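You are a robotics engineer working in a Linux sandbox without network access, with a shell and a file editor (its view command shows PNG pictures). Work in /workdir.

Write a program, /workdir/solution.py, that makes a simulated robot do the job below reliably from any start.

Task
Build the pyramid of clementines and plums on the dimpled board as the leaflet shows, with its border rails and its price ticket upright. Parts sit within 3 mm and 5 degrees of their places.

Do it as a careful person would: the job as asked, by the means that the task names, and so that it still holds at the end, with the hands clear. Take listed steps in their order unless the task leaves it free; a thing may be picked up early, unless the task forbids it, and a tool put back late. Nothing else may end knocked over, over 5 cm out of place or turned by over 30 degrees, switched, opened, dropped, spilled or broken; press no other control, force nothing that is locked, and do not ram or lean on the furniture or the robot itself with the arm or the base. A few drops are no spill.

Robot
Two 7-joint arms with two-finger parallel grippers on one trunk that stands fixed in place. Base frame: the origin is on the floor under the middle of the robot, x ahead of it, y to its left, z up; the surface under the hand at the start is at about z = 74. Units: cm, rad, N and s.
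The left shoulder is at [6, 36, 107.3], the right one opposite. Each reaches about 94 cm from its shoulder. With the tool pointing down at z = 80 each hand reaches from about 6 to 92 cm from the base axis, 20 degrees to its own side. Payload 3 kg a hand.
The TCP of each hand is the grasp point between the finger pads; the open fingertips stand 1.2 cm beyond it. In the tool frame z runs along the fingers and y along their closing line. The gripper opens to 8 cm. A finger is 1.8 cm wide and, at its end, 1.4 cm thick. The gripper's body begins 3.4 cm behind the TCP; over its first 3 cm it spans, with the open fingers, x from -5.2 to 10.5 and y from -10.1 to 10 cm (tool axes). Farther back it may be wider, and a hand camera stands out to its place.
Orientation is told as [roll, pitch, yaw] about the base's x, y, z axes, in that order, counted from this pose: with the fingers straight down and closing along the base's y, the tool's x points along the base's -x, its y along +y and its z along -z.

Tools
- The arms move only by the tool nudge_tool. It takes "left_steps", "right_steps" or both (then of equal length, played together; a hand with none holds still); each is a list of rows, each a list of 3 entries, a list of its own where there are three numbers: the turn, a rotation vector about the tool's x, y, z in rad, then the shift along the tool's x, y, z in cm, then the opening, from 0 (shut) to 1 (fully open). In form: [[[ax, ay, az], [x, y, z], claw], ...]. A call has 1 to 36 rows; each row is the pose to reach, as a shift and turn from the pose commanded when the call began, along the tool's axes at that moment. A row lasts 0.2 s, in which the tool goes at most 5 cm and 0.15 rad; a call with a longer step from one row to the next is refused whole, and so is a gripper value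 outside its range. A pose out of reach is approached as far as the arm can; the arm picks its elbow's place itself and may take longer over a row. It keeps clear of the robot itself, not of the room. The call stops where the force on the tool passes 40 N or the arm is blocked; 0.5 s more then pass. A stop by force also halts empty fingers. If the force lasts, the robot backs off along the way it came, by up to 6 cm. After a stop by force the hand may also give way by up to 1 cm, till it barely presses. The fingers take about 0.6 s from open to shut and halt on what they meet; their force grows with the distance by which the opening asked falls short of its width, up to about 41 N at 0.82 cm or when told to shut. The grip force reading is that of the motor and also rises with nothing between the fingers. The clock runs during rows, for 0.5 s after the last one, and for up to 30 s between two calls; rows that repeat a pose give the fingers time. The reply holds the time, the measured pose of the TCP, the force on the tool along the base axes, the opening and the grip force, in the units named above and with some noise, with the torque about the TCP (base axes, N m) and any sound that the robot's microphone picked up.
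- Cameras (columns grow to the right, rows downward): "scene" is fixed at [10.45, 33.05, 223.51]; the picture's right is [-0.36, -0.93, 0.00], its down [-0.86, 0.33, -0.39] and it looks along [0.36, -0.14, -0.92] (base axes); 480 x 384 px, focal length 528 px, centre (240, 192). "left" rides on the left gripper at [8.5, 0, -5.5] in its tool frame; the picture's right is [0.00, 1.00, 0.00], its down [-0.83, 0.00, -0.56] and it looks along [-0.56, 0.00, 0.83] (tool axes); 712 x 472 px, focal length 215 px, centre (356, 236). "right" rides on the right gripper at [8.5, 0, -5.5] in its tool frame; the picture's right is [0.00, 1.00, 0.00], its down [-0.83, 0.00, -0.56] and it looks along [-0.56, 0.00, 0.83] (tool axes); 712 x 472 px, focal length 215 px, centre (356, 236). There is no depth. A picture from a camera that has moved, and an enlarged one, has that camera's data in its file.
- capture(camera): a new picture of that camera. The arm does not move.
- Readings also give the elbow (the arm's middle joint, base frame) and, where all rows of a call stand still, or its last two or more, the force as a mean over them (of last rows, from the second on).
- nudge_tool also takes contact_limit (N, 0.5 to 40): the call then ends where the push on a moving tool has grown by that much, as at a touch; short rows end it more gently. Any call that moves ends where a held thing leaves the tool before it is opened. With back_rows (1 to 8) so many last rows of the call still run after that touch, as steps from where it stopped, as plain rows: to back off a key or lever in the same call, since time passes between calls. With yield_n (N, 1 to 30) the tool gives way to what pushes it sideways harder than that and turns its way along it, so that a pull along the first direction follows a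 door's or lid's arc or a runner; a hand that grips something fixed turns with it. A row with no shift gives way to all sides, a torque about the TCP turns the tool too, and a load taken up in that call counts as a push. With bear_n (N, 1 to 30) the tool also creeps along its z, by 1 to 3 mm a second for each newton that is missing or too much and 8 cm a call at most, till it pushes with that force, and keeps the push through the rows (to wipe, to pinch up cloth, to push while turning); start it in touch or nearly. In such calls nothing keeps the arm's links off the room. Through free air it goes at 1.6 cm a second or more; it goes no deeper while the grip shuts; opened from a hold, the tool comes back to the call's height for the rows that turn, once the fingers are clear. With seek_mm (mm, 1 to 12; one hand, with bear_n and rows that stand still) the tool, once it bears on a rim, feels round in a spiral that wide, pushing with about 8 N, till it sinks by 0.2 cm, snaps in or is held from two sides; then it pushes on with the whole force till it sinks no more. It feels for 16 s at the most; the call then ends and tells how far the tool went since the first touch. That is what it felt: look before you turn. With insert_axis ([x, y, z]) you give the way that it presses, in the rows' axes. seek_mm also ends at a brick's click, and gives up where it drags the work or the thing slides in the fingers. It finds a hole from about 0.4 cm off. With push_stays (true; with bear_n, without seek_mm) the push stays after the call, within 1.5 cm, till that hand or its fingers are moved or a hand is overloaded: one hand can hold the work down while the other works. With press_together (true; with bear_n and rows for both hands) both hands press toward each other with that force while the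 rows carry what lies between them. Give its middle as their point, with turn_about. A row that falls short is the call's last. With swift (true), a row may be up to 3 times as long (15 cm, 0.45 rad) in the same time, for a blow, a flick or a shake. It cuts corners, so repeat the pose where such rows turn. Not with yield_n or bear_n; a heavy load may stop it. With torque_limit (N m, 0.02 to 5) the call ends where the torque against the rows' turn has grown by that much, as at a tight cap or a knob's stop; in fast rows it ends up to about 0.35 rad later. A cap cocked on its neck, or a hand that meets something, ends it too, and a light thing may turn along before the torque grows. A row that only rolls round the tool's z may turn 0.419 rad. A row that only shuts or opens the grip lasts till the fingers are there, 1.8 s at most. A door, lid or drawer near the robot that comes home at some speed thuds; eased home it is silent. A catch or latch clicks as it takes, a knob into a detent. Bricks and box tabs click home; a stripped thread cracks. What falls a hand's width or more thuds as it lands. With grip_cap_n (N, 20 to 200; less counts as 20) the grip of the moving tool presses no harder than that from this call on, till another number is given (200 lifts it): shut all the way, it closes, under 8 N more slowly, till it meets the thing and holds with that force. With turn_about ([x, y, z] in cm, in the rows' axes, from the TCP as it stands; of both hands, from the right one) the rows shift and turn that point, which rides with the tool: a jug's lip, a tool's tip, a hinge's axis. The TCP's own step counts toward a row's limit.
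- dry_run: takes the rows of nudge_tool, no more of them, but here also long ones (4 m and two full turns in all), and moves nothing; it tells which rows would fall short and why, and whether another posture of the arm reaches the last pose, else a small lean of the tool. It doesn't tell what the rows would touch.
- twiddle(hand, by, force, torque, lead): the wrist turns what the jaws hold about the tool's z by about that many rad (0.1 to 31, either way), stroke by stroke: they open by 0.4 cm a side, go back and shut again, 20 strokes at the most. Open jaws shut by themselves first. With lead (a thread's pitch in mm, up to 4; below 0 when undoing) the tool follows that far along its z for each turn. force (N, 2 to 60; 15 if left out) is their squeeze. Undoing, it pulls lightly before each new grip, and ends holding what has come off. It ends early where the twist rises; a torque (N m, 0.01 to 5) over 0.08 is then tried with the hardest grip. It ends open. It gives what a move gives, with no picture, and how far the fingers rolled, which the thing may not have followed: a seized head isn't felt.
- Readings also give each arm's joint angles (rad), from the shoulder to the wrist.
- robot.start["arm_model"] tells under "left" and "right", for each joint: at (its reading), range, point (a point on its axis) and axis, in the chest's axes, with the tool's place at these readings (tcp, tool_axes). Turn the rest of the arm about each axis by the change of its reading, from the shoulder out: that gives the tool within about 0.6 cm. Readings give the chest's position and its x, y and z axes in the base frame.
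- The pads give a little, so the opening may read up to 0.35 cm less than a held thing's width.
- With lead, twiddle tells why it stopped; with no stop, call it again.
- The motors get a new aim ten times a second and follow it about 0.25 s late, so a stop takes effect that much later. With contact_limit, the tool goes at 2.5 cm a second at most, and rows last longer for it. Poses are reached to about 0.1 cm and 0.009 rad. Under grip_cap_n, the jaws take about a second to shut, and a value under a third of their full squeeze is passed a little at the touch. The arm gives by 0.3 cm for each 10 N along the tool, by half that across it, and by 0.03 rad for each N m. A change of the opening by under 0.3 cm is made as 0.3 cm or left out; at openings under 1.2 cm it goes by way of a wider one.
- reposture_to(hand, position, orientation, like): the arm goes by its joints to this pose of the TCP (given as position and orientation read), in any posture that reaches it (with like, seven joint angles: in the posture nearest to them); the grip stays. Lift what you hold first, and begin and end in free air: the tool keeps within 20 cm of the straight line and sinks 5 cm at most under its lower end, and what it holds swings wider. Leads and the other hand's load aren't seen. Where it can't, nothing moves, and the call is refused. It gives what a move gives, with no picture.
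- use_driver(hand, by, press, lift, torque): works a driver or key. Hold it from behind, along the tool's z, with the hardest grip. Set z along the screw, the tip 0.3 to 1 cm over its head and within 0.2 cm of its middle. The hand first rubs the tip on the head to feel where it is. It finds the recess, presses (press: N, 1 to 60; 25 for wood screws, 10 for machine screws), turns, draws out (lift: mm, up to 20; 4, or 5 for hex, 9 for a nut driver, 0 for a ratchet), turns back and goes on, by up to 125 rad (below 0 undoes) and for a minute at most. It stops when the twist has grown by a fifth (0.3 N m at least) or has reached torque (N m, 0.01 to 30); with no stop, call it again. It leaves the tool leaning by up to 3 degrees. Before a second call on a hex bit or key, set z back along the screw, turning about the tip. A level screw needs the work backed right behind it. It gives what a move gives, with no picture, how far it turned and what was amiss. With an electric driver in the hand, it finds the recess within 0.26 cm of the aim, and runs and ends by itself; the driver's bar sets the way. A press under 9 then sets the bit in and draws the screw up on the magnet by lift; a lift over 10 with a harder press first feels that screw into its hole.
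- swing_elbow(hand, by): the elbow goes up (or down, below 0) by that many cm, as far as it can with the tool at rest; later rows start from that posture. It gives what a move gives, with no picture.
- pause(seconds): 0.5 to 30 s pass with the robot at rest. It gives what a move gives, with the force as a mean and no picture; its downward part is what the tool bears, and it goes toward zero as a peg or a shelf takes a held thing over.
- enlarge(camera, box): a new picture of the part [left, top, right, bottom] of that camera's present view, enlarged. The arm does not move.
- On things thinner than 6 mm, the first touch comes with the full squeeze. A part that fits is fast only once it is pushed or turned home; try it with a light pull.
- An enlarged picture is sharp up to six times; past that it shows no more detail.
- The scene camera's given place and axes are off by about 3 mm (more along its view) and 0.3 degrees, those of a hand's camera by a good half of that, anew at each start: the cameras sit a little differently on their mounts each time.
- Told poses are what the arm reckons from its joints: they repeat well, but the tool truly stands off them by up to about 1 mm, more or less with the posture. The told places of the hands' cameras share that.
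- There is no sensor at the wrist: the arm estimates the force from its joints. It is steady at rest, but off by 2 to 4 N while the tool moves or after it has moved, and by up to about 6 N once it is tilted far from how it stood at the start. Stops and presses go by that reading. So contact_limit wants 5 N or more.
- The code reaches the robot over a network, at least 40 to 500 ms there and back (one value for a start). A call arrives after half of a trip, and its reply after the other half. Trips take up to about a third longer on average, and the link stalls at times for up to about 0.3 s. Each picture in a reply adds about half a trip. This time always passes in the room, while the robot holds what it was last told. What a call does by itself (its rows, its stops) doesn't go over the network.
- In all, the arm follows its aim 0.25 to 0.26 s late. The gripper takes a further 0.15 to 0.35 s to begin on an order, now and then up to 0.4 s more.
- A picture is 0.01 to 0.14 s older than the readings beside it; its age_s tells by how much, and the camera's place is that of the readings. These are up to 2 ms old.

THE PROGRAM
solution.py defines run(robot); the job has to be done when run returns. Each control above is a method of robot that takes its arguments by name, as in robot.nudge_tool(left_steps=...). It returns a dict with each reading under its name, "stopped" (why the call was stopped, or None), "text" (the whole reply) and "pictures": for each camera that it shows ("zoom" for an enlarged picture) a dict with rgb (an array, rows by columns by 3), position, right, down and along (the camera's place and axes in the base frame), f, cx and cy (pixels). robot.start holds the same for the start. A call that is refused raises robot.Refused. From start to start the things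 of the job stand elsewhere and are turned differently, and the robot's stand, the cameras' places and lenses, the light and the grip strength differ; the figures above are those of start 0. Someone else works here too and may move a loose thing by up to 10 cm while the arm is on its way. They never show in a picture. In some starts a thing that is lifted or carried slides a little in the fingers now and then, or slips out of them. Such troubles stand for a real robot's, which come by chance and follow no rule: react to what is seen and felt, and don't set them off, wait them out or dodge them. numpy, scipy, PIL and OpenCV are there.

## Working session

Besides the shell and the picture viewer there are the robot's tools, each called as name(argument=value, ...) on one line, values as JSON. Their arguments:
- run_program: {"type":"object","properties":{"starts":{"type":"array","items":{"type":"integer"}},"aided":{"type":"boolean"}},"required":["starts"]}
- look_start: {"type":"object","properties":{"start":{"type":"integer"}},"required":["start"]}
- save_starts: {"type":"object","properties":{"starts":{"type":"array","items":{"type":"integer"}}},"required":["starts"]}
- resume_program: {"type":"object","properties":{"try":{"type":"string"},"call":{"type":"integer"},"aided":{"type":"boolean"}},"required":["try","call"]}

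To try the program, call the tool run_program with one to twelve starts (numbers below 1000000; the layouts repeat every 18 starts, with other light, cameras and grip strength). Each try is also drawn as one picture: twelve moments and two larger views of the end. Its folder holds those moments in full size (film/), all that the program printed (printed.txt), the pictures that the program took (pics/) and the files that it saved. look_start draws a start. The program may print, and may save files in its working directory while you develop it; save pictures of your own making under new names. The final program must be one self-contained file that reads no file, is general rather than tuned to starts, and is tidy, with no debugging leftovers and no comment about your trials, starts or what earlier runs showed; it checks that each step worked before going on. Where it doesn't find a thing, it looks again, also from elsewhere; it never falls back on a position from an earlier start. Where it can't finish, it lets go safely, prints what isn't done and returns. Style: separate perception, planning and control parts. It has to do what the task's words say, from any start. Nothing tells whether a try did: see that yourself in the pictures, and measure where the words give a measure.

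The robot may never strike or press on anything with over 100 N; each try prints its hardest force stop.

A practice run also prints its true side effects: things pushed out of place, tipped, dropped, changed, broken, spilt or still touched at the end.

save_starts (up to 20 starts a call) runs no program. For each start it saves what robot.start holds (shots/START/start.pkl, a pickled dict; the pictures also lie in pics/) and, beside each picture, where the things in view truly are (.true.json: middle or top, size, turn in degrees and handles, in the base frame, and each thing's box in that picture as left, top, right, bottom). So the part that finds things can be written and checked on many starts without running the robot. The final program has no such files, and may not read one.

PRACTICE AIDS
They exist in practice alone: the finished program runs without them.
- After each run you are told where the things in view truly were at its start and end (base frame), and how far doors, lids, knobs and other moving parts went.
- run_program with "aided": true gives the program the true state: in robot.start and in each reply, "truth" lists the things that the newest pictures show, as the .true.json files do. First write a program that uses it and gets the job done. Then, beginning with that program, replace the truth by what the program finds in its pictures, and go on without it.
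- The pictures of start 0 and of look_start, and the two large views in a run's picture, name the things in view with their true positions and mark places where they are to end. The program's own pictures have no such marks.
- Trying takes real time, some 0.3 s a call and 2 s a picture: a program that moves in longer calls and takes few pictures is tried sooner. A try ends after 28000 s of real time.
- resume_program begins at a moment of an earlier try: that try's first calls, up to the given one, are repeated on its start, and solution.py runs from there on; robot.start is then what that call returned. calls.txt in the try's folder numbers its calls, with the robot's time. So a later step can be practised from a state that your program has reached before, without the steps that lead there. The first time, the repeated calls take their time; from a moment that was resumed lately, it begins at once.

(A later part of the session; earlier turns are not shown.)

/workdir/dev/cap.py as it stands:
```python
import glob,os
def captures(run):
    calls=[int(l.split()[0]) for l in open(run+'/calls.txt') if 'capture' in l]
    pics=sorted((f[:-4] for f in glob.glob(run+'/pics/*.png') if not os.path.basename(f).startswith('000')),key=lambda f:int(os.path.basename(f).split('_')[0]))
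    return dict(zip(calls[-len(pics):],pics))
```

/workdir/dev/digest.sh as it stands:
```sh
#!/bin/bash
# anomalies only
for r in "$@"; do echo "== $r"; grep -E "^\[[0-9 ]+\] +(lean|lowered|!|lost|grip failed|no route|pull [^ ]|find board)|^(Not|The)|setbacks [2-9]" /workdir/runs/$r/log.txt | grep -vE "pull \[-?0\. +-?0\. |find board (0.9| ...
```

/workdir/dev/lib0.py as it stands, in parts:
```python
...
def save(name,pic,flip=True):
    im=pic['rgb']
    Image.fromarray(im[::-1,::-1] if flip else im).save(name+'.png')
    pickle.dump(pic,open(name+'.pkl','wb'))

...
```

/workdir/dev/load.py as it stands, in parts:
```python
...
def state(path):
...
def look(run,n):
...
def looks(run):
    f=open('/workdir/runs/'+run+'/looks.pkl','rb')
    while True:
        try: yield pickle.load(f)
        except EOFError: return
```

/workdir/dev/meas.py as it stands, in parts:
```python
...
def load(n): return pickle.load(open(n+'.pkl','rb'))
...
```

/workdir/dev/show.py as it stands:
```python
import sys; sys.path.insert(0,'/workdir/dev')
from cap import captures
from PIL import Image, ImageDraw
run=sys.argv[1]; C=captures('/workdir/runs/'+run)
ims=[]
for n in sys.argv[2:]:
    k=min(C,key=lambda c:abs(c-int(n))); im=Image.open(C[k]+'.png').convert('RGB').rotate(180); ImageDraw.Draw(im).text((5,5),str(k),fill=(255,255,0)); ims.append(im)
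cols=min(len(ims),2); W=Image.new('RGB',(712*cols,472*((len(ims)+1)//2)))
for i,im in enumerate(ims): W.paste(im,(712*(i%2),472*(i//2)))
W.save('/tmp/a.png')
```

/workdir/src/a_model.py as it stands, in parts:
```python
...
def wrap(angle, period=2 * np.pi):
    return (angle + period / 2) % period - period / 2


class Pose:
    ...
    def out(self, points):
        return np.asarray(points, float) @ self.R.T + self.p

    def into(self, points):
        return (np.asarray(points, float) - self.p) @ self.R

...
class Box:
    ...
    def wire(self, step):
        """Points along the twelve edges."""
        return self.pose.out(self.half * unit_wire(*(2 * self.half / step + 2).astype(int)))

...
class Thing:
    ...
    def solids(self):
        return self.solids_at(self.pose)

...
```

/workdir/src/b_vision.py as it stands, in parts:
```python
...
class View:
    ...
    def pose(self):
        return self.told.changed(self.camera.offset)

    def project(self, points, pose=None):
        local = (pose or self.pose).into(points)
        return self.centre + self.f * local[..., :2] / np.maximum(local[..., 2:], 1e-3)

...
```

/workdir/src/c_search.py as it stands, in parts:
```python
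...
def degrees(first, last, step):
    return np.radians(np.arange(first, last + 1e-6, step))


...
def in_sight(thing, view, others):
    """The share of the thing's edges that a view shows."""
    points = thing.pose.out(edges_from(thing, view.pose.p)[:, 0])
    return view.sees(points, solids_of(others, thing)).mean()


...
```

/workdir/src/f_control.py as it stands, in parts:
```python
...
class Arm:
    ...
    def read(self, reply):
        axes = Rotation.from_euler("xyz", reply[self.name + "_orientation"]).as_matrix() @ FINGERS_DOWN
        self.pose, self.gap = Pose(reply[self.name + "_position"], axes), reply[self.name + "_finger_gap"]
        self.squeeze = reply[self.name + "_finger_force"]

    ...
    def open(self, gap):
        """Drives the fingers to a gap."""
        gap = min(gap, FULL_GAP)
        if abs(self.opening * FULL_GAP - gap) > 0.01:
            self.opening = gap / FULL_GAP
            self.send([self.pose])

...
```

run_program(starts=[45,46,47,49,50,51,55,56,48,53,62,57])

```text
start 45: the program ran to its end; ended at 792 s after 359 calls; force stops 0; side effects: none; picture: runs/034_start45/film.png
truly, at the start (base frame, cm): dimpled display board middle [53.6, 8.1, 76.7], turned -94.0 degrees; green border rail middle [41.2, -20.3, 75.4], turned -80.0 degrees; green border rail middle [47.9, -19.8, 75.4], turned -90.0 degrees; white border rail middle [52.9, -16.9, 75.4], turned -93.0 degrees; white border rail middle [57.4, -18.0, 75.4], turned -90.0 degrees; clementine middle [47.4, 49.1, 77.1], turned -157.0 degrees; clementine middle [78.9, 52.9, 76.4], turned 58.0 degrees; clementine middle [48.2, 35.5, 77.1], turned 98.0 degrees; clementine middle [48.5, 28.7, 77.1], turned 16.0 degrees; clementine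 middle [54.1, 49.5, 77.1], turned -67.0 degrees; clementine middle [60.7, 62.6, 76.4], turned 112.0 degrees; clementine middle [54.9, 35.9, 77.1], turned 60.0 degrees; clementine middle [39.0, 25.9, 76.4], turned 10.0 degrees; clementine middle [43.2, 59.5, 76.4], turned -75.0 degrees; clementine middle [39.2, 43.4, 76.4], turned 35.0 degrees; plum middle [65.3, -9.8, 77.1], turned 145.0 degrees
truly, at the end (base frame, cm): dimpled display board middle [49.9, 8.1, 76.7], turned -94.0 degrees; green border rail middle [41.8, 8.6, 77.6], turned -94.0 degrees; green border rail middle [60.6, 7.2, 77.6], turned -94.0 degrees; white border rail middle [50.6, -1.4, 77.6], turned -4.0 degrees; white border rail middle [52.0, 17.3, 77.6], turned -4.0 degrees; clementine middle [46.0, 14.0, 78.3], turned -80.0 degrees; clementine middle [56.3, 1.9, 78.3], turned 92.0 degrees; clementine middle [51.6, 13.6, 78.3], turned 64.0 degrees; clementine middle [50.8, 2.4, 78.3], turned -21.0 degrees; clementine middle [51.2, 8.0, 78.3], turned -73.0 degrees; clementine middle [51.1, 7.9, 84.3], turned 47.0 degrees; clementine middle [56.9, 7.5, 78.3], turned 119.0 degrees; clementine middle [45.5, 8.4, 78.3], turned 7.0 degrees; clementine middle [57.2, 13.2, 78.3], turned -81.0 degrees; clementine middle [45.2, 2.8, 78.3], turned 6.0 degrees; plum middle [48.3, 5.4, 81.2], turned 142.0 degrees
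Not finished: no ticket can be taken.  Still to be placed: ticket.
SUMMARY 359 calls 792 s

start 46: the program ran to its end; ended at 763 s after 372 calls; force stops 0; side effects: none; picture: runs/034_start46/film.png
truly, at the start (base frame, cm): dimpled display board middle [53.1, 8.0, 76.7], turned -90.0 degrees; green border rail middle [42.4, -16.9, 75.4], turned -90.0 degrees; green border rail middle [47.0, -23.9, 75.4], turned -87.0 degrees; white border rail middle [52.0, -23.3, 75.4], turned -90.0 degrees; white border rail middle [57.3, -22.6, 75.4], turned -85.0 degrees; clementine middle [46.5, 59.4, 76.4], turned 161.0 degrees; clementine middle [77.5, 42.2, 76.4], turned -142.0 degrees; clementine middle [47.0, 32.6, 77.1], turned 95.0 degrees; clementine middle [47.0, 25.8, 77.1], turned 13.0 degrees; clementine middle [53.8, 46.2, 77.1], turned -71.0 degrees; clementine middle [39.3, 49.1, 76.4], turned 21.0 degrees; clementine middle [38.0, 32.4, 76.4], turned 57.0 degrees; clementine middle [53.8, 25.8, 77.1], turned -74.0 degrees; clementine middle [70.2, 54.3, 76.4], turned 19.0 degrees; clementine middle [60.6, 39.4, 77.1], turned -90.0 degrees; plum middle [65.3, -14.9, 77.1], turned 145.0 degrees
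truly, at the end (base frame, cm): dimpled display board middle [49.6, 8.0, 76.7], turned -89.0 degrees; green border rail middle [60.2, 8.1, 77.6], turned -90.0 degrees; green border rail middle [41.5, 8.0, 77.6], turned -89.0 degrees; white border rail middle [51.0, -1.4, 77.6], turned -179.0 degrees; white border rail middle [50.8, 17.4, 77.6], turned 0.0 degrees; clementine middle [50.9, 8.0, 84.1], turned 86.0 degrees; clementine middle [56.5, 13.7, 78.3], turned 166.0 degrees; clementine middle [50.9, 2.3, 78.3], turned 96.0 degrees; clementine middle [45.3, 7.9, 78.3], turned -17.0 degrees; clementine middle [45.3, 2.4, 78.3], turned -77.0 degrees; clementine middle [50.8, 8.0, 78.3], turned 20.0 degrees; clementine middle [56.5, 7.9, 78.3], turned 102.0 degrees; clementine middle [50.9, 13.6, 78.3], turned -164.0 degrees; clementine middle [56.5, 2.3, 78.3], turned 27.0 degrees; clementine middle [45.2, 13.6, 78.3], turned -10.0 degrees; plum middle [48.1, 10.8, 81.3], turned 146.0 degrees
The pyramid is built.
SUMMARY 372 calls 763 s

start 47: the program ran to its end; ended at 806 s after 392 calls; force stops 0; side effects: none; picture: runs/034_start47/film.png
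truly, at the start (base frame, cm): dimpled display board middle [54.4, 2.1, 76.7], turned -93.0 degrees; green border rail middle [39.9, -25.3, 75.4], turned 91.0 degrees; green border rail middle [46.1, -24.5, 75.4], turned -103.0 degrees; white border rail middle [53.3, -27.7, 75.4], turned -87.0 degrees; white border rail middle [57.4, -28.0, 75.4], turned -90.0 degrees; clementine middle [37.4, 20.3, 76.4], turned 36.0 degrees; clementine middle [68.1, 53.0, 76.4], turned -173.0 degrees; clementine middle [38.9, 34.4, 76.4], turned -118.0 degrees; clementine middle [39.2, 42.3, 76.4], turned -88.0 degrees; clementine middle [54.9, 40.2, 77.1], turned -69.0 degrees; clementine middle [55.6, 52.8, 76.4], turned 179.0 degrees; clementine middle [55.1, 26.6, 77.1], turned 58.0 degrees; clementine middle [55.3, 19.8, 77.1], turned -72.0 degrees; clementine middle [77.0, 31.0, 76.4], turned -168.0 degrees; clementine middle [61.8, 33.6, 77.1], turned -88.0 degrees; plum middle [65.0, -22.6, 77.1], turned 142.0 degrees
truly, at the end (base frame, cm): dimpled display board middle [50.3, 2.0, 76.7], turned -93.0 degrees; green border rail middle [60.9, 1.6, 77.6], turned 87.0 degrees; green border rail middle [42.2, 2.4, 77.6], turned -93.0 degrees; white border rail middle [52.0, 11.4, 77.6], turned -2.0 degrees; white border rail middle [51.2, -7.4, 77.6], turned -3.0 degrees; clementine middle [51.3, -3.6, 78.3], turned -27.0 degrees; clementine middle [51.6, 1.9, 84.3], turned 126.0 degrees; clementine middle [45.8, -3.3, 78.3], turned -121.0 degrees; clementine middle [57.0, -3.9, 78.3], turned -90.0 degrees; clementine middle [46.2, 7.9, 78.3], turned -68.0 degrees; clementine middle [57.5, 7.4, 78.3], turned -179.0 degrees; clementine middle [51.9, 7.6, 78.3], turned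 53.0 degrees; clementine middle [46.0, 2.3, 78.3], turned -45.0 degrees; clementine middle [51.6, 2.0, 78.3], turned -151.0 degrees; clementine middle [57.2, 1.7, 78.3], turned -31.0 degrees; plum middle [48.7, -0.7, 81.3], turned 138.0 degrees
[105 243] lost white rail [ 52.82 -18.18  81.95]
The pyramid is built.
SUMMARY 392 calls 806 s

start 49: the program ran to its end; ended at 721 s after 353 calls; force stops 0; side effects: none; picture: runs/034_start49/film.png
truly, at the start (base frame, cm): dimpled display board middle [50.3, 12.2, 76.7], turned -86.0 degrees; green border rail middle [40.6, -15.6, 75.4], turned -87.0 degrees; green border rail middle [46.0, -18.3, 75.4], turned -85.0 degrees; white border rail middle [52.6, -20.4, 75.4], turned -89.0 degrees; white border rail middle [57.4, -18.0, 75.4], turned -90.0 degrees; clementine middle [47.0, 51.3, 77.1], turned -161.0 degrees; clementine middle [37.6, 49.3, 76.4], turned 9.0 degrees; clementine middle [53.7, 63.2, 76.4], turned 28.0 degrees; clementine middle [78.4, 38.7, 76.4], turned 58.0 degrees; clementine middle [42.0, 61.4, 76.4], turned 16.0 degrees; clementine middle [39.3, 39.8, 76.4], turned 23.0 degrees; clementine middle [77.5, 47.8, 76.4], turned -138.0 degrees; clementine middle [53.8, 30.8, 77.1], turned -74.0 degrees; clementine middle [60.5, 51.2, 77.1], turned -73.0 degrees; clementine middle [38.5, 28.5, 76.4], turned -84.0 degrees; plum middle [73.1, -35.2, 76.4], turned 13.0 degrees
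truly, at the end (base frame, cm): dimpled display board middle [50.3, 12.2, 76.7], turned -86.0 degrees; green border rail middle [42.2, 11.5, 77.6], turned -86.0 degrees; green border rail middle [60.9, 13.0, 77.6], turned -85.0 degrees; white border rail middle [50.9, 21.7, 77.6], turned -176.0 degrees; white border rail middle [52.3, 2.9, 77.6], turned -176.0 degrees; clementine middle [46.5, 6.2, 78.3], turned 115.0 degrees; clementine middle [45.5, 17.4, 78.3], turned 80.0 degrees; clementine middle [56.8, 18.3, 78.3], turned 24.0 degrees; clementine middle [51.6, 12.2, 84.3], turned 45.0 degrees; clementine middle [57.5, 7.0, 78.3], turned 21.0 degrees; clementine middle [52.0, 6.6, 78.3], turned 29.0 degrees; clementine middle [51.6, 12.2, 78.3], turned 180.0 degrees; clementine middle [51.1, 17.9, 78.3], turned -142.0 degrees; clementine middle [57.2, 12.7, 78.3], turned -8.0 degrees; clementine middle [46.0, 11.9, 78.3], turned -79.0 degrees; plum middle [54.5, 9.7, 81.3], turned -27.0 degrees
The pyramid is built.
SUMMARY 353 calls 720 s

start 50: the program ran to its end; ended at 786 s after 370 calls; force stops 0; side effects: none; picture: runs/034_start50/film.png
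truly, at the start (base frame, cm): dimpled display board middle [48.2, 8.6, 76.7], turned 88.0 degrees; green border rail middle [42.5, -15.4, 75.4], turned -86.0 degrees; green border rail middle [47.8, -18.5, 75.4], turned -92.0 degrees; white border rail middle [52.2, -18.0, 75.4], turned -90.0 degrees; white border rail middle [58.3, -19.9, 75.4], turned -93.0 degrees; clementine middle [40.7, 60.7, 76.4], turned -155.0 degrees; clementine middle [47.0, 44.5, 77.1], turned -160.0 degrees; clementine middle [47.0, 37.6, 77.1], turned 95.0 degrees; clementine middle [41.4, 27.7, 76.4], turned 62.0 degrees; clementine middle [78.5, 40.6, 76.4], turned 169.0 degrees; clementine middle [53.7, 44.5, 77.1], turned 49.0 degrees; clementine middle [78.3, 56.6, 76.4], turned 77.0 degrees; clementine middle [52.3, 22.2, 76.4], turned -3.0 degrees; clementine middle [54.4, 62.6, 76.4], turned -20.0 degrees; clementine middle [60.6, 44.5, 77.1], turned -90.0 degrees; plum middle [46.8, -37.3, 76.4], turned -53.0 degrees
truly, at the end (base frame, cm): dimpled display board middle [48.3, 8.6, 76.7], turned 88.0 degrees; green border rail middle [37.6, 8.9, 77.6], turned -92.0 degrees; green border rail middle [56.3, 8.4, 77.6], turned -92.0 degrees; white border rail middle [46.7, -0.7, 77.6], turned -2.0 degrees; white border rail middle [47.2, 18.0, 77.6], turned 178.0 degrees; clementine middle [47.0, 8.7, 78.3], turned -158.0 degrees; clementine middle [41.2, 3.3, 78.3], turned 168.0 degrees; clementine middle [47.2, 14.2, 78.3], turned 94.0 degrees; clementine middle [46.7, 3.0, 78.4], turned 9.0 degrees; clementine middle [47.1, 8.6, 84.3], turned 146.0 degrees; clementine middle [52.5, 8.5, 78.3], turned 76.0 degrees; clementine middle [52.4, 2.8, 78.4], turned 124.0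 degrees; clementine middle [41.3, 8.8, 78.3], turned 72.0 degrees; clementine middle [52.8, 14.2, 78.3], turned -21.0 degrees; clementine middle [41.6, 14.5, 78.3], turned -88.0 degrees; plum middle [44.1, 6.1, 81.3], turned -50.0 degrees
[83 180] lost white rail [ 60.02 -19.3   74.  ]
The pyramid is built.
SUMMARY 370 calls 786 s

start 51: the program ran to its end; ended at 749 s after 366 calls; force stops 0; side effects: none; picture: runs/034_start51/film.png
truly, at the start (base frame, cm): dimpled display board middle [47.4, 9.4, 76.7], turned 93.0 degrees; green border rail middle [34.9, -16.1, 75.4], turned 70.0 degrees; green border rail middle [42.0, -18.0, 75.4], turned -90.0 degrees; white border rail middle [46.8, -22.2, 75.4], turned -95.0 degrees; white border rail middle [52.4, -18.0, 75.4], turned -90.0 degrees; clementine middle [41.9, 64.5, 76.4], turned 130.0 degrees; clementine middle [33.6, 41.3, 76.4], turned -102.0 degrees; clementine middle [43.6, 35.6, 77.1], turned 95.0 degrees; clementine middle [43.5, 28.7, 77.1], turned 12.0 degrees; clementine middle [60.4, 58.1, 76.4], turned -119.0 degrees; clementine middle [50.3, 42.4, 77.1], turned 48.0 degrees; clementine middle [31.1, 52.9, 76.4], turned -168.0 degrees; clementine middle [73.0, 48.8, 76.4], turned 132.0 degrees; clementine middle [72.1, 37.7, 76.4], turned 67.0 degrees; clementine middle [57.2, 42.4, 77.1], turned -90.0 degrees; plum middle [59.8, -9.6, 77.1], turned 142.0 degrees
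truly, at the end (base frame, cm): dimpled display board middle [44.8, 9.3, 76.7], turned 93.0 degrees; green border rail middle [34.1, 8.7, 77.6], turned 93.0 degrees; green border rail middle [53.0, 9.7, 77.6], turned -87.0 degrees; white border rail middle [44.0, -0.1, 77.6], turned -176.0 degrees; white border rail middle [43.0, 18.6, 77.6], turned -177.0 degrees; clementine middle [49.4, 4.0, 78.3], turned 104.0 degrees; clementine middle [43.9, 3.6, 78.3], turned -64.0 degrees; clementine middle [43.2, 14.8, 78.3], turned 39.0 degrees; clementine middle [38.0, 8.9, 78.3], turned 43.0 degrees; clementine middle [48.9, 15.1, 78.4], turned -113.0 degrees; clementine middle [49.1, 9.5, 78.3], turned 21.0 degrees; clementine middle [38.2, 3.3, 78.3], turned 104.0 degrees; clementine middle [43.6, 9.3, 78.3], turned 108.0 degrees; clementine middle [43.4, 9.2, 84.3], turned 48.0 degrees; clementine middle [37.6, 14.5, 78.3], turned -62.0 degrees; plum middle [40.6, 11.9, 81.3], turned 100.0 degrees
The pyramid is built.
SUMMARY 366 calls 749 s

start 55: the program ran to its end; ended at 896 s after 431 calls; force stops 0; side effects: none; picture: runs/034_start55/film.png
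truly, at the start (base frame, cm): dimpled display board middle [60.8, 14.2, 76.7], turned 1.0 degrees; green border rail middle [52.0, -18.1, 75.4], turned -96.0 degrees; green border rail middle [57.6, -11.7, 75.4], turned -95.0 degrees; white border rail middle [62.8, -13.7, 75.4], turned -94.0 degrees; white border rail middle [67.9, -12.7, 75.4], turned -92.0 degrees; clementine middle [56.5, 69.4, 76.4], turned 101.0 degrees; clementine middle [49.1, 57.7, 76.4], turned -118.0 degrees; clementine middle [58.4, 40.9, 77.1], turned 96.0 degrees; clementine middle [58.5, 34.1, 77.1], turned 14.0 degrees; clementine middle [64.8, 54.7, 77.1], turned -70.0 degrees; clementine middle [64.9, 47.9, 77.1], turned 50.0 degrees; clementine middle [65.1, 41.1, 77.1], turned 58.0 degrees; clementine middle [86.2, 59.1, 76.4], turned -96.0 degrees; clementine middle [64.0, 66.8, 76.4], turned 171.0 degrees; clementine middle [48.5, 34.4, 76.4], turned -6.0 degrees; plum middle [76.3, -8.0, 77.1], turned 143.0 degrees
truly, at the end (base frame, cm): dimpled display board middle [60.3, 14.2, 76.7], turned 1.0 degrees; green border rail middle [60.5, 6.1, 77.6], turned -179.0 degrees; green border rail middle [60.1, 24.9, 77.6], turned -179.0 degrees; white border rail middle [50.8, 15.3, 77.6], turned -89.0 degrees; white border rail middle [69.6, 15.7, 77.6], turned -89.0 degrees; clementine middle [60.3, 15.5, 84.1], turned 42.0 degrees; clementine middle [60.3, 15.5, 78.3], turned -118.0 degrees; clementine middle [60.4, 9.9, 78.3], turned 67.0 degrees; clementine middle [54.6, 15.4, 78.3], turned 46.0 degrees; clementine middle [54.7, 9.8, 78.3], turned -69.0 degrees; clementine middle [54.5, 21.0, 78.3], turned 53.0 degrees; clementine middle [65.9, 15.5, 78.3], turned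 118.0 degrees; clementine middle [65.9, 21.3, 78.4], turned -174.0 degrees; clementine middle [66.0, 10.0, 78.3], turned 165.0 degrees; clementine middle [60.1, 21.1, 78.3], turned -68.0 degrees; plum middle [57.4, 18.3, 81.3], turned 154.0 degrees
The pyramid is built.
SUMMARY 431 calls 896 s

start 56: the program ran to its end; ended at 860 s after 363 calls; force stops 0; side effects: none; picture: runs/034_start56/film.png
truly, at the start (base frame, cm): dimpled display board middle [53.3, 8.1, 76.7], turned -92.0 degrees; green border rail middle [38.8, -16.0, 75.4], turned -89.0 degrees; green border rail middle [47.6, -37.2, 75.4], turned -172.0 degrees; white border rail middle [43.1, -15.7, 75.4], turned -94.0 degrees; white border rail middle [50.7, -22.1, 75.4], turned -97.0 degrees; clementine middle [39.5, 53.1, 76.4], turned 146.0 degrees; clementine middle [79.5, 48.2, 76.4], turned 79.0 degrees; clementine middle [48.9, 36.4, 77.1], turned 96.0 degrees; clementine middle [40.0, 28.2, 76.4], turned -37.0 degrees; clementine middle [55.3, 50.1, 77.1], turned -70.0 degrees; clementine middle [55.9, 64.2, 76.4], turned 164.0 degrees; clementine middle [55.6, 36.5, 77.1], turned 58.0 degrees; clementine middle [55.7, 29.7, 77.1], turned -73.0 degrees; clementine middle [74.2, 60.8, 76.4], turned -90.0 degrees; clementine middle [62.3, 43.5, 77.1], turned -89.0 degrees; plum middle [65.3, -9.9, 77.1], turned 145.0 degrees
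truly, at the end (base frame, cm): dimpled display board middle [50.1, 8.2, 76.7], turned -92.0 degrees; green border rail middle [60.8, 8.0, 77.6], turned -92.0 degrees; green border rail middle [42.0, 8.5, 77.6], turned -91.0 degrees; white border rail middle [51.2, -1.2, 77.6], turned 179.0 degrees; white border rail middle [51.6, 17.5, 77.6], turned 178.0 degrees; clementine middle [51.4, 8.1, 78.3], turned 143.0 degrees; clementine middle [51.4, 8.1, 84.3], turned 97.0 degrees; clementine middle [51.6, 13.8, 78.3], turned 65.0 degrees; clementine middle [45.8, 8.3, 78.3], turned -38.0 degrees; clementine middle [46.0, 13.9, 78.3], turned -159.0 degrees; clementine middle [57.2, 13.6, 78.3], turned 149.0 degrees; clementine middle [57.1, 8.0, 78.3], turned 116.0 degrees; clementine middle [51.3, 2.5, 78.3], turned -104.0 degrees; clementine middle [56.9, 2.3, 78.3], turned -93.0 degrees; clementine middle [45.7, 2.7, 78.3], turned -119.0 degrees; plum middle [48.6, 5.4, 81.3], turned 144.0 degrees
The pyramid is built.
SUMMARY 363 calls 860 s

start 48: the program ran to its end; ended at 956 s after 403 calls; force stops 0; side effects: none; picture: runs/034_start48/film.png
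truly, at the start (base frame, cm): dimpled display board middle [51.6, 10.5, 76.7], turned -92.0 degrees; green border rail middle [39.0, -14.9, 75.4], turned -100.0 degrees; green border rail middle [47.0, -16.2, 75.4], turned -91.0 degrees; white border rail middle [52.0, -17.0, 75.4], turned -86.0 degrees; white border rail middle [57.8, -38.0, 75.4], turned -96.0 degrees; clementine middle [62.1, 63.2, 76.4], turned -109.0 degrees; clementine middle [43.1, 57.1, 76.4], turned -80.0 degrees; clementine middle [77.2, 46.8, 76.4], turned -151.0 degrees; clementine middle [40.7, 32.6, 76.4], turned -83.0 degrees; clementine middle [51.7, 61.7, 76.4], turned -68.0 degrees; clementine middle [39.4, 42.2, 76.4], turned 101.0 degrees; clementine middle [54.3, 36.9, 77.1], turned 56.0 degrees; clementine middle [54.3, 30.1, 77.1], turned -74.0 degrees; clementine middle [77.5, 57.1, 76.4], turned -159.0 degrees; clementine middle [61.2, 43.7, 77.1], turned -90.0 degrees; plum middle [58.7, -12.3, 76.4], turned 11.0 degrees
truly, at the end (base frame, cm): dimpled display board middle [50.2, 10.5, 76.7], turned -92.0 degrees; green border rail middle [42.1, 10.8, 77.6], turned -92.0 degrees; green border rail middle [60.9, 10.3, 77.6], turned -92.0 degrees; white border rail middle [51.2, 1.1, 77.6], turned -2.0 degrees; white border rail middle [51.7, 19.9, 77.6], turned 178.0 degrees; clementine middle [51.5, 10.6, 84.2], turned -170.0 degrees; clementine middle [46.0, 16.3, 78.3], turned -78.0 degrees; clementine middle [51.5, 10.5, 78.3], turned 178.0 degrees; clementine middle [51.3, 4.9, 78.3], turned -144.0 degrees; clementine middle [57.3, 16.1, 78.4], turned -72.0 degrees; clementine middle [45.7, 5.0, 78.3], turned 71.0 degrees; clementine middle [51.7, 16.2, 78.3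], turned 53.0 degrees; clementine middle [45.9, 10.7, 78.3], turned -45.0 degrees; clementine middle [56.9, 4.7, 78.3], turned -99.0 degrees; clementine middle [57.1, 10.3, 78.3], turned -32.0 degrees; plum middle [48.6, 7.8, 81.4], turned 13.0 degrees
[67 194] lost green rail [ 47.18 -16.07  74.  ]
[78 231] lost green rail [ 39.36 -16.96  78.44]
The pyramid is built.
SUMMARY 403 calls 956 s

start 53: the program ran to its end; ended at 968 s after 388 calls; force stops 0; side effects: none; picture: runs/034_start53/film.png
truly, at the start (base frame, cm): dimpled display board middle [39.1, 0.8, 76.7], turned -178.0 degrees; green border rail middle [29.5, -30.9, 75.4], turned -88.0 degrees; green border rail middle [36.5, -28.5, 75.4], turned -88.0 degrees; white border rail middle [41.8, -34.6, 75.4], turned 94.0 degrees; white border rail middle [47.9, -32.5, 75.4], turned -91.0 degrees; clementine middle [38.1, 39.7, 77.1], turned -159.0 degrees; clementine middle [38.3, 32.9, 77.1], turned -158.0 degrees; clementine middle [33.9, 53.6, 76.4], turned 19.0 degrees; clementine middle [27.6, 24.1, 76.4], turned 57.0 degrees; clementine middle [44.8, 39.9, 77.1], turned -69.0 degrees; clementine middle [47.8, 47.5, 76.4], turned 0.0 degrees; clementine middle [28.5, 34.9, 76.4], turned -118.0 degrees; clementine middle [66.5, 28.7, 76.4], turned 92.0 degrees; clementine middle [66.3, 44.2, 76.4], turned -115.0 degrees; clementine middle [51.9, 33.4, 77.1], turned -88.0 degrees; plum middle [55.0, -20.9, 77.1], turned 143.0 degrees
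truly, at the end (base frame, cm): dimpled display board middle [39.1, 0.8, 76.7], turned -178.0 degrees; green border rail middle [38.8, 8.9, 77.6], turned -178.0 degrees; green border rail middle [39.5, -10.0, 77.6], turned -178.0 degrees; white border rail middle [29.9, -0.9, 77.6], turned -88.0 degrees; white border rail middle [48.6, -0.2, 77.6], turned -88.0 degrees; clementine middle [33.8, -6.5, 78.4], turned 116.0 degrees; clementine middle [39.0, 5.0, 78.3], turned 177.0 degrees; clementine middle [44.9, -6.0, 78.3], turned 19.0 degrees; clementine middle [33.5, -0.8, 78.3], turned 83.0 degrees; clementine middle [44.9, -0.3, 78.3], turned -36.0 degrees; clementine middle [39.1, -0.6, 78.3], turned 18.0 degrees; clementine middle [33.3, 4.7, 78.3], turned 125.0 degrees; clementine middle [39.2, -0.5, 84.2], turned 68.0 degrees; clementine middle [44.7, 5.3, 78.4], turned -145.0 degrees; clementine middle [39.4, -6.1, 78.3], turned -86.0 degrees; plum middle [36.2, 2.1, 81.3], turned 147.0 degrees
[35 108] lost green rail [ 29.42 -30.81  78.48]
The pyramid is built.
SUMMARY 388 calls 968 s

start 62: the program ran to its end; ended at 730 s after 377 calls; force stops 0; side effects: none; picture: runs/034_start62/film.png
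truly, at the start (base frame, cm): dimpled display board middle [56.6, -5.1, 76.7], turned 93.0 degrees; green border rail middle [46.0, -42.9, 75.4], turned -77.0 degrees; green border rail middle [52.6, -33.8, 75.4], turned -87.0 degrees; white border rail middle [57.5, -32.0, 75.4], turned -89.0 degrees; white border rail middle [62.4, -33.0, 75.4], turned -90.0 degrees; clementine middle [43.9, 37.8, 76.4], turned -180.0 degrees; clementine middle [52.3, 29.0, 77.1], turned -159.0 degrees; clementine middle [52.6, 22.2, 77.1], turned 96.0 degrees; clementine middle [41.8, 10.6, 76.4], turned 2.0 degrees; clementine middle [51.9, 46.7, 76.4], turned 58.0 degrees; clementine middle [65.7, 47.4, 76.4], turned 99.0 degrees; clementine middle [42.9, 20.7, 76.4], turned 141.0 degrees; clementine middle [59.4, 15.6, 77.1], turned -73.0 degrees; clementine middle [82.9, 32.4, 76.4], turned 6.0 degrees; clementine middle [65.9, 29.3, 77.1], turned -89.0 degrees; plum middle [68.5, -23.8, 77.1], turned 146.0 degrees
truly, at the end (base frame, cm): dimpled display board middle [55.6, -5.3, 76.7], turned 92.0 degrees; green border rail middle [44.9, -5.7, 77.6], turned 92.0 degrees; green border rail middle [63.7, -5.1, 77.6], turned 92.0 degrees; white border rail middle [53.9, 4.0, 77.6], turned -178.0 degrees; white border rail middle [54.6, -14.7, 77.6], turned -178.0 degrees; clementine middle [54.3, -5.4, 78.3], turned -174.0 degrees; clementine middle [48.5, 0.1, 78.3], turned -95.0 degrees; clementine middle [54.5, -11.1, 78.3], turned 98.0 degrees; clementine middle [48.6, -5.6, 78.4], turned 3.0 degrees; clementine middle [60.2, -10.8, 78.3], turned 65.0 degrees; clementine middle [54.2, -5.3, 84.2], turned 55.0 degrees; clementine middle [59.9, -5.1, 78.3], turned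 -157.0 degrees; clementine middle [54.1, 0.2, 78.3], turned -130.0 degrees; clementine middle [59.7, 0.5, 78.3], turned -34.0 degrees; clementine middle [48.8, -11.2, 78.3], turned -178.0 degrees; plum middle [51.3, -2.6, 81.3], turned 144.0 degrees
[28 81] lost green rail [ 54.14 -34.08  74.  ]
[36 94] lost green rail [ 45.98 -42.76  78.38]
The pyramid is built.
SUMMARY 377 calls 730 s

start 57: the program ran to its end; ended at 784 s after 367 calls; force stops 0; side effects: none; picture: runs/034_start57/film.png
truly, at the start (base frame, cm): dimpled display board middle [62.0, 5.3, 76.7], turned 87.0 degrees; green border rail middle [52.1, -20.8, 75.4], turned -96.0 degrees; green border rail middle [57.6, -20.6, 75.4], turned -91.0 degrees; white border rail middle [61.7, -22.4, 75.4], turned -90.0 degrees; white border rail middle [67.0, -21.1, 75.4], turned -92.0 degrees; clementine middle [57.0, 46.2, 77.1], turned -161.0 degrees; clementine middle [47.9, 27.7, 76.4], turned -81.0 degrees; clementine middle [57.0, 32.6, 77.1], turned 95.0 degrees; clementine middle [57.0, 25.8, 77.1], turned 13.0 degrees; clementine middle [61.6, 57.1, 76.4], turned 157.0 degrees; clementine middle [51.0, 56.2, 76.4], turned 89.0 degrees; clementine middle [63.7, 32.6, 77.1], turned 57.0 degrees; clementine middle [86.9, 41.2, 76.4], turned 160.0 degrees; clementine middle [48.7, 45.8, 76.4], turned 0.0 degrees; clementine middle [70.6, 39.4, 77.1], turned -90.0 degrees; plum middle [85.3, -38.0, 76.4], turned -163.0 degrees
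truly, at the end (base frame, cm): dimpled display board middle [60.0, 5.3, 76.7], turned 87.0 degrees; green border rail middle [49.4, 5.8, 77.6], turned -93.0 degrees; green border rail middle [68.1, 4.8, 77.6], turned -93.0 degrees; white border rail middle [58.2, -4.0, 77.6], turned -3.0 degrees; white border rail middle [59.3, 14.7, 77.6], turned -3.0 degrees; clementine middle [58.8, 5.3, 78.3], turned -164.0 degrees; clementine middle [58.4, -0.3, 78.3], turned -146.0 degrees; clementine middle [59.1, 11.0, 78.4], turned 62.0 degrees; clementine middle [53.2, 5.7, 78.3], turned 41.0 degrees; clementine middle [64.7, 10.6, 78.3], turned 156.0 degrees; clementine middle [58.7, 5.3, 84.3], turned 87.0 degrees; clementine middle [64.4, 5.0, 78.3], turned 116.0 degrees; clementine middle [64.0, -0.6, 78.3], turned -155.0 degrees; clementine middle [53.5, 11.3, 78.3], turned 86.0 degrees; clementine middle [52.9, 0.1, 78.3], turned -120.0 degrees; plum middle [61.4, 2.3, 81.3], turned 179.0 degrees
The pyramid is built.
SUMMARY 367 calls 784 s
```

```bash
cd /workdir && dev/digest.sh $(cd runs; ls -d 034_*); tail -12 runs/034_start45/log.txt | cut -c1-200; grep -E "upright|survey" runs/034_start45/log.txt | head
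```

```text
== 034_start45
[11 27]   find board 0.57 [55.24  8.37 74.  ] -94.21
[13 32]   find board 0.59 [55.11  8.27 74.  ] -94.14
[16 43]   find board 0.79 [54.79  7.98 74.  ] -94.16
[56 154] pull [-3.7 -0.  -0. ]
[161 374]    ! left changed by as much as was asked; the commanded pose now lies [] off [ 0.06 -0.08  0.04] F [-1.5, 1.3
Not finished: no ticket can be taken.  Still to be placed: ticket.
== 034_start46
[49 123] pull [-3.5  -0.01 -0.  ]
[365 746]   lean 0.12
The pyramid is built.
== 034_start47
[11 23]   find board 0.71 [55.53  1.8  74.  ] -92.84
[13 27]   find board 0.69 [55.58  1.65 74.  ] -92.87
[53 136] pull [-4.2   0.01 -0.  ]
[104 243]    ! right the held thing left the tool; the commanded pose is now the  [] off [ -0.2  -30.94   0.03] F [-1.2,
[105 243] lost white rail [ 52.82 -18.18  81.95]
[384 782]   lean 0.17
The pyramid is built.
== 034_start48
[11 29]   find board 0.68 [52.98 10.49 74.  ] -92.3
[13 34]   find board 0.6 [58.86 10.1  74.  ] 87.75
[52 154] pull [-1.7 -0.  -0. ]
[67 194] lost green rail [ 47.18 -16.07  74.  ]
[67 194] == placed 1 setbacks 2 missing 1
[77 231]    ! right the held thing left the tool; the commanded pose is now the  [] off [ 0.02  0.02 -0.05] F [-0.9, 0.3
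[78 231] lost green rail [ 39.36 -16.96  78.44]
[79 231] == placed 1 setbacks 3 missing 1
[387 924]    ! left changed by as much as was asked; the commanded pose now lies [] off [0.01 0.05 0.04] F [-0.9, -1.9, 
[396 936]   lean 0.68
The pyramid is built.
== 034_start49
[346 704]   lean 1.24
The pyramid is built.
== 034_start50
[67 155]    ! right changed by as much as was asked; the commanded pose now lies [] off [-0.02  0.12  0.94] F [-0.4, 2.5
[68 155]   lowered [0.02 0.06 0.98]
[83 180] lost white rail [ 60.02 -19.3   74.  ]
[363 768]   lean 0.5
The pyramid is built.
== 034_start51
[40 93] pull [-2.6 -0.  -0. ]
[359 732]   lean 1.03
The pyramid is built.
== 034_start53
[34 108]    ! left the held thing left the tool; the commanded pose is now the  [] off [ 0.02  0.05 -0.01] F [-3.0, -1.9
[35 108] lost green rail [ 29.42 -30.81  78.48]
[379 936]   lean 0.09
The pyramid is built.
== 034_start55
[83 186] pull [-0.7  0.   0. ]
[111 244]    ! right changed by as much as was asked; the commanded pose now lies [] off [-0.01  0.1   1.57] F [-2.2, -0
[112 244]   lowered [-0.    0.06  1.57]
[391 800]    ! left changed by as much as was asked; the commanded pose now lies [] off [0.08 0.13 1.21] F [0.0, 0.5, 0.
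[424 880]   lean 0.22
The pyramid is built.
== 034_start56
[40 111] pull [-3.3   0.01 -0.  ]
[212 481]   lowered [0.04 0.1  0.11]
[356 841]   lean 0.39
The pyramid is built.
== 034_start57
[41 102] pull [-2.1  0.  -0. ]
[359 756]   lean 0.17
The pyramid is built.
== 034_start62
[11 26]   find board 0.78 [55.25 -5.17 74.  ] 92.66
[28 81] lost green rail [ 54.14 -34.08  74.  ]
[35 94]    ! right the held thing left the tool; the commanded pose is now the  [] off [-0.05  0.04 -0.12] F [1.4, 1.7, 
[36 94] lost green rail [ 45.98 -42.76  78.38]
[37 94] == placed 0 setbacks 2 missing 1
[57 139] pull [-1.1 -0.  -0. ]
[369 706]   lean 1.9
The pyramid is built.
[319 696] == placed 16 setbacks 0 missing 0
[319 696]  seize plum [ 75.62 -14.97  77.09] yaw 55 lean [21. 22.] gap 7.9 hold [-0.1   0.69  0.7 ] cost 2.99
[327 715]   gripped 4.64 10.5 [-0.03 -0.02 -0.03]
[330 724]  put [-2.8   2.8   7.27] [54.2  10.4  82.56] yaw 40 lean [0. 0.] gap 5.6 hold [-0.1  0.   0.7] cost 0.97
[339 739]   sits plum 0.84 0.73 0.44 0.0
[339 739] == placed 17 setbacks 0 missing 0
[339 739]  seize clementine [60.8  63.05 76.71] yaw 59 lean [0. 0.] gap 7.2 hold [0.  0.  0.5] cost 0.33
[347 762]   gripped 4.65 11.2 [ 0.04 -0.03  0.05]
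[348 763]  put [ 0.    0.   10.22] [51.18  7.9  84.76] yaw -4 lean [0. 0.] gap 5.6 hold [0.  0.  0.5] cost 0.43
[356 780]   sits clementine 1.0 0.82 0.35 0.0
[356 780] == placed 18 setbacks 0 missing 0
Not finished: no ticket can be taken.  Still to be placed: ticket.
[31 88]   upright 0.28 0.61
[31 88]   upright 0.24 0.62
[31 88]   upright 0.2 0.57
[31 88]   upright 0.28 0.61
[31 88] survey [59.84 10.94 74.  ] [69.23 10.97 74.  ] [54.9   7.89 74.  ] -94.18 missing 1
[35 109]   upright 0.0 1.0
[35 109]   upright 0.0 1.0
[35 109]   upright 0.01 1.0
[35 109]   upright 0.0 1.0
[37 115]   upright 0.18 0.2
```

View /workdir/runs/034_start45/film.png

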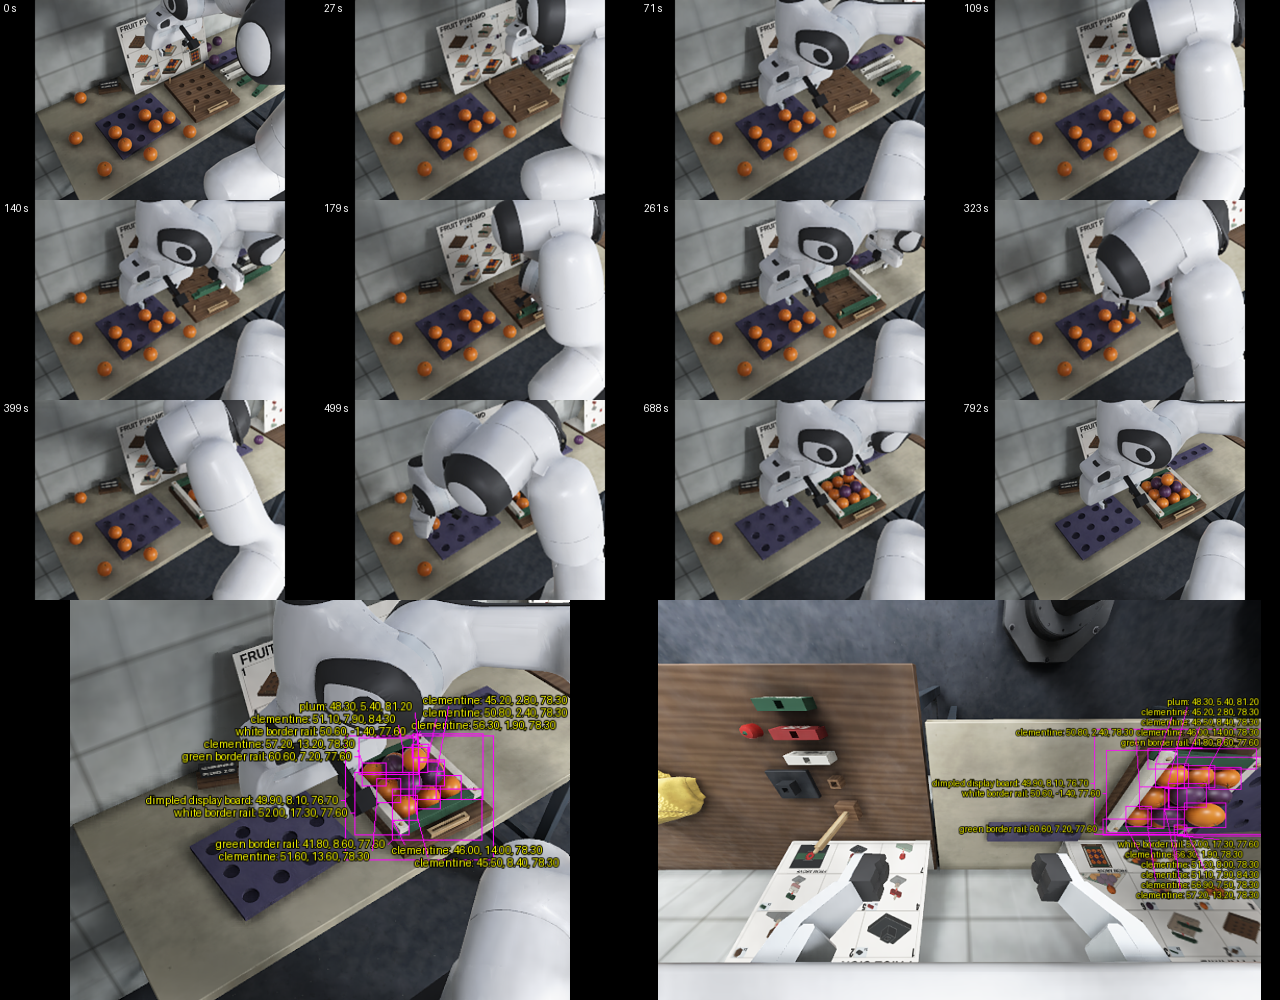

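```bash
cd /workdir && grep -E "upright" runs/034_start45/log.txt | tail -12; cat > /tmp/t4.py <<'E'
exec(open('/workdir/dev/load.py').read())
s,cams=state('/workdir/runs/034_start45/state_356.pkl')
tk=[t for t in s.things if t.kind=='ticket'][0]; ho=[t for t in s.things if t.kind=='holder'][0]
print('ticket',tk.pose.p,np.degrees(tk.pose.yaw),'in leaflet',s.leaflet.pose.into(tk.pose.p),'in table',s.table.pose.into(tk.pose.p), np.degrees(s.table.pose.yaw))
for f in sorted(glob.glob('/workdir/runs/03[4]*/state_0[23]*.pkl')+glob.glob('/workdir/runs/02[468]*/state_0[23]*.pkl')):
    q,_=state(f)
    for t in q.things:
        if t.kind=='ticket':
            r=f.split('/')[-2]
            if r!=globals().get('last'):
                L=open('/workdir/runs/'+r+'/log.txt').read()
                print(r,q.leaflet.pose.into(t.pose.p)[:2],'wall %.1f'%(24.5-q.table.pose.into(t.pose.p)[0]),'yaw %.0f'%np.degrees(wrap(t.pose.yaw-q.table.pose.yaw,np.pi)),'x %.0f'%t.pose.p[0],[l.split('cost')[1] for l in L.split('\n') if 'seize ticket' in l])
            last=r
E
python3 /tmp/t4.py; python3 dev/show.py 034_start45 31 37 39 41
```

```text
[31 88]   upright 0.28 0.61
[31 88]   upright 0.24 0.62
[31 88]   upright 0.2 0.57
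[31 88]   upright 0.28 0.61
[35 109]   upright 0.0 1.0
[35 109]   upright 0.0 1.0
[35 109]   upright 0.01 1.0
[35 109]   upright 0.0 1.0
[37 115]   upright 0.18 0.2
[37 115]   upright 0.24 0.48
[37 115]   upright 0.41 0.58
[37 115]   upright 0.19 0.29
ticket [77.12 36.3  74.6 ] 66.98506746972903 in leaflet [ 7.91 25.32  0.6 ] in table [17.31 25.34  0.6 ] 0.055145495303111525
024_start20 [ 1.71 33.56] wall 13.4 yaw -86 x 71 []
024_start22 [ 1.66 35.05] wall 13.5 yaw -76 x 81 [' 0.81']
024_start24 [-0.62 28.59] wall 15.3 yaw 76 x 69 [' 0.79']
024_start25 [ 1.55 31.49] wall 13.6 yaw -80 x 66 [' 0.82']
024_start26 [-0.36 33.39] wall 14.9 yaw -86 x 74 [' 0.85']
024_start28 [ 0.56 37.61] wall 14.6 yaw 76 x 70 [' 0.83']
024_start29 [ 1.85 31.25] wall 13.3 yaw 87 x 71 [' 0.85']
026_start27 [ 9.26 28.53] wall 5.8 yaw 69 x 79 [' 14.04', ' 1.88']
026_start31 [-0.01 35.63] wall 15.1 yaw -81 x 69 [' 0.84']
026_start32 [-0.71 38.95] wall 15.8 yaw 86 x 69 [' 0.85']
026_start33 [ 0.81 36.93] wall 14.3 yaw -89 x 65 [' 0.85', ' 0.89']
026_start34 [ 0.02 31.18] wall 15.1 yaw 85 x 74 []
026_start38 [ 1.76 33.23] wall 13.3 yaw -84 x 71 [' 0.84']
028_start30 [ 0.68 38.08] wall 14.4 yaw 72 x 70 [' 0.82']
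028_start35 [ 0.59 33.2 ] wall 14.5 yaw 89 x 60 [' 0.47']
028_start36 [ 1.35 28.56] wall 13.8 yaw 74 x 81 [' 0.83']
028_start39 [-1.53 33.62] wall 16.7 yaw -88 x 78 [' 0.84']
028_start40 [ 1.72 35.09] wall 13.4 yaw -76 x 81 [' 0.81']
028_start41 [ 0.06 32.15] wall 15.1 yaw 89 x 84 [' 1.46']
028_start42 [-0.65 28.73] wall 15.3 yaw 76 x 69 [' 0.79']
028_start43 [ 1.53 31.54] wall 13.6 yaw -80 x 66 [' 0.82']
028_start44 [-0.42 32.99] wall 15.0 yaw -85 x 75 [' 0.85', ' 1.28', ' 1.31', ' 2.61', ' 2.73', ' 3.08', ' 4.14', ' 5.29', ' 4.89']
028_start52 [-0.03 31.21] wall 15.2 yaw 86 x 74 [' 0.84']
034_start49 [ 0.02 35.88] wall 15.1 yaw -83 x 69 [' 0.85']
034_start50 [-0.68 38.95] wall 15.7 yaw 83 x 69 [' 0.84']
034_start51 [ 0.65 37.19] wall 14.4 yaw -89 x 65 [' 0.85']
034_start53 [ 0.7  33.08] wall 14.4 yaw 89 x 60 [' 0.47']
034_start56 [ 1.72 33.44] wall 13.4 yaw -85 x 71 [' 0.84']
034_start57 [-1.29 33.67] wall 16.4 yaw -89 x 78 [' 0.86']
034_start62 [-0.33 33.41] wall 15.0 yaw -85 x 74 [' 0.85']
```

View /tmp/a.png

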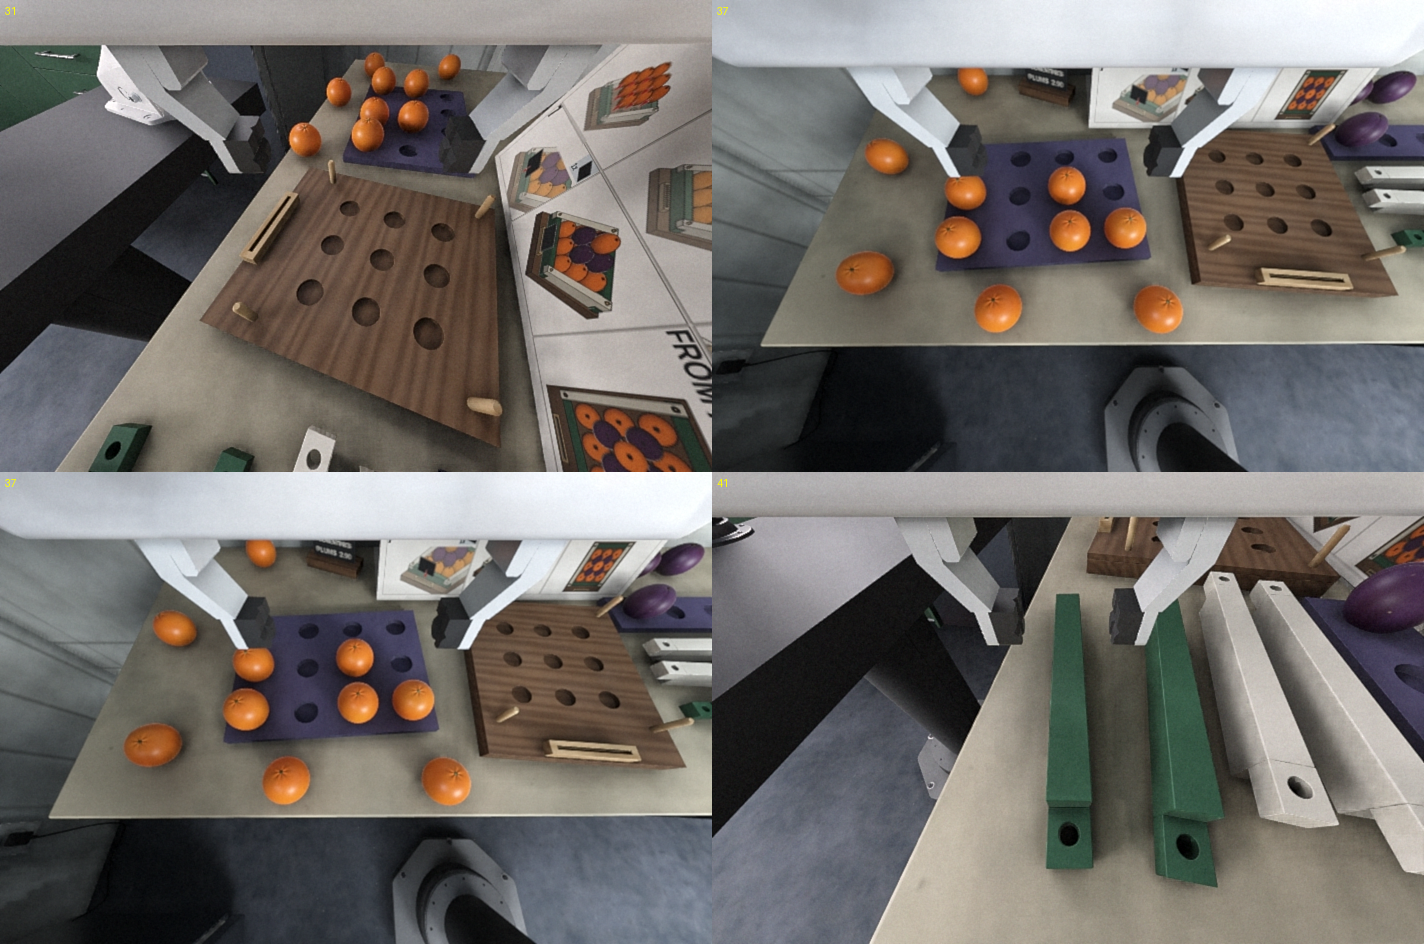

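```bash
cd /workdir && cat > /tmp/t5.py <<'E'
exec(open('/workdir/dev/load.py').read())
run='034_start45'
ims=[]
s0,_=state('/workdir/runs/034_start45/state_356.pkl')
tk0=[t for t in s0.things if t.kind=='ticket'][0]; ho0=[t for t in s0.things if t.kind=='holder'][0]
for d in looks(run):
    if d['arm']!='left': continue
    s,v=look(run,d['n'])
    sight=in_sight(tk0,v,[t for t in s.things if t.kind not in('ticket','holder')])
    if sight>0.3:
        c=v.project(tk0.pose.out([0,0,1.5]))
        print(d['n'],round(sight,2),v.pose.p,c)
        k=4;w,h=60,45
        x0,y0=int(np.clip(c[0]-w,0,712-2*w)),int(np.clip(c[1]-h,0,472-2*h))
        im=cv2.resize(v.rgb[y0:y0+2*h,x0:x0+2*w],None,fx=k,fy=k,interpolation=cv2.INTER_CUBIC)
        im=np.clip(im*1.5,0,255).astype(np.uint8)
        for t in (tk0,ho0):
            for p in v.project(t.solids[0].wire(0.5)):
                q=np.round((p+.5-[x0,y0])*k-.5).astype(int)
                if q.min()>=0: im[q[1]:q[1]+2,q[0]:q[0]+2]=(0,255,0)
        im=np.ascontiguousarray(im[::-1,::-1]); cv2.putText(im,str(d['n']),(5,20),0,0.7,(255,255,0))
        ims.append(im)
ims=ims[:9]
while len(ims)%3: ims.append(ims[0]*0)
Image.fromarray(np.vstack([np.hstack(ims[i:i+3]) for i in range(0,len(ims),3)])).save('/tmp/b.png')
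E
python3 /tmp/t5.py
```

```text
21 0.49 [45.38 15.31 96.48] [632.91 257.59]
37 0.69 [ 37.2   35.98 101.44] [358.66 384.28]
136 0.84 [41.92 34.99 88.04] [592.27 355.38]
168 0.83 [52.33 44.59 87.94] [618.97 297.59]
202 0.35 [40.77 55.26 87.96] [437.87 409.09]
223 0.77 [47.73 43.23 88.12] [ 68.58 306.15]
240 0.7 [67.86 52.92 85.18] [ 82.27 234.13]
351 0.43 [42.22  8.49 95.04] [546.9  339.73]
356 0.43 [42.33  8.63 95.23] [547.79 340.91]
```

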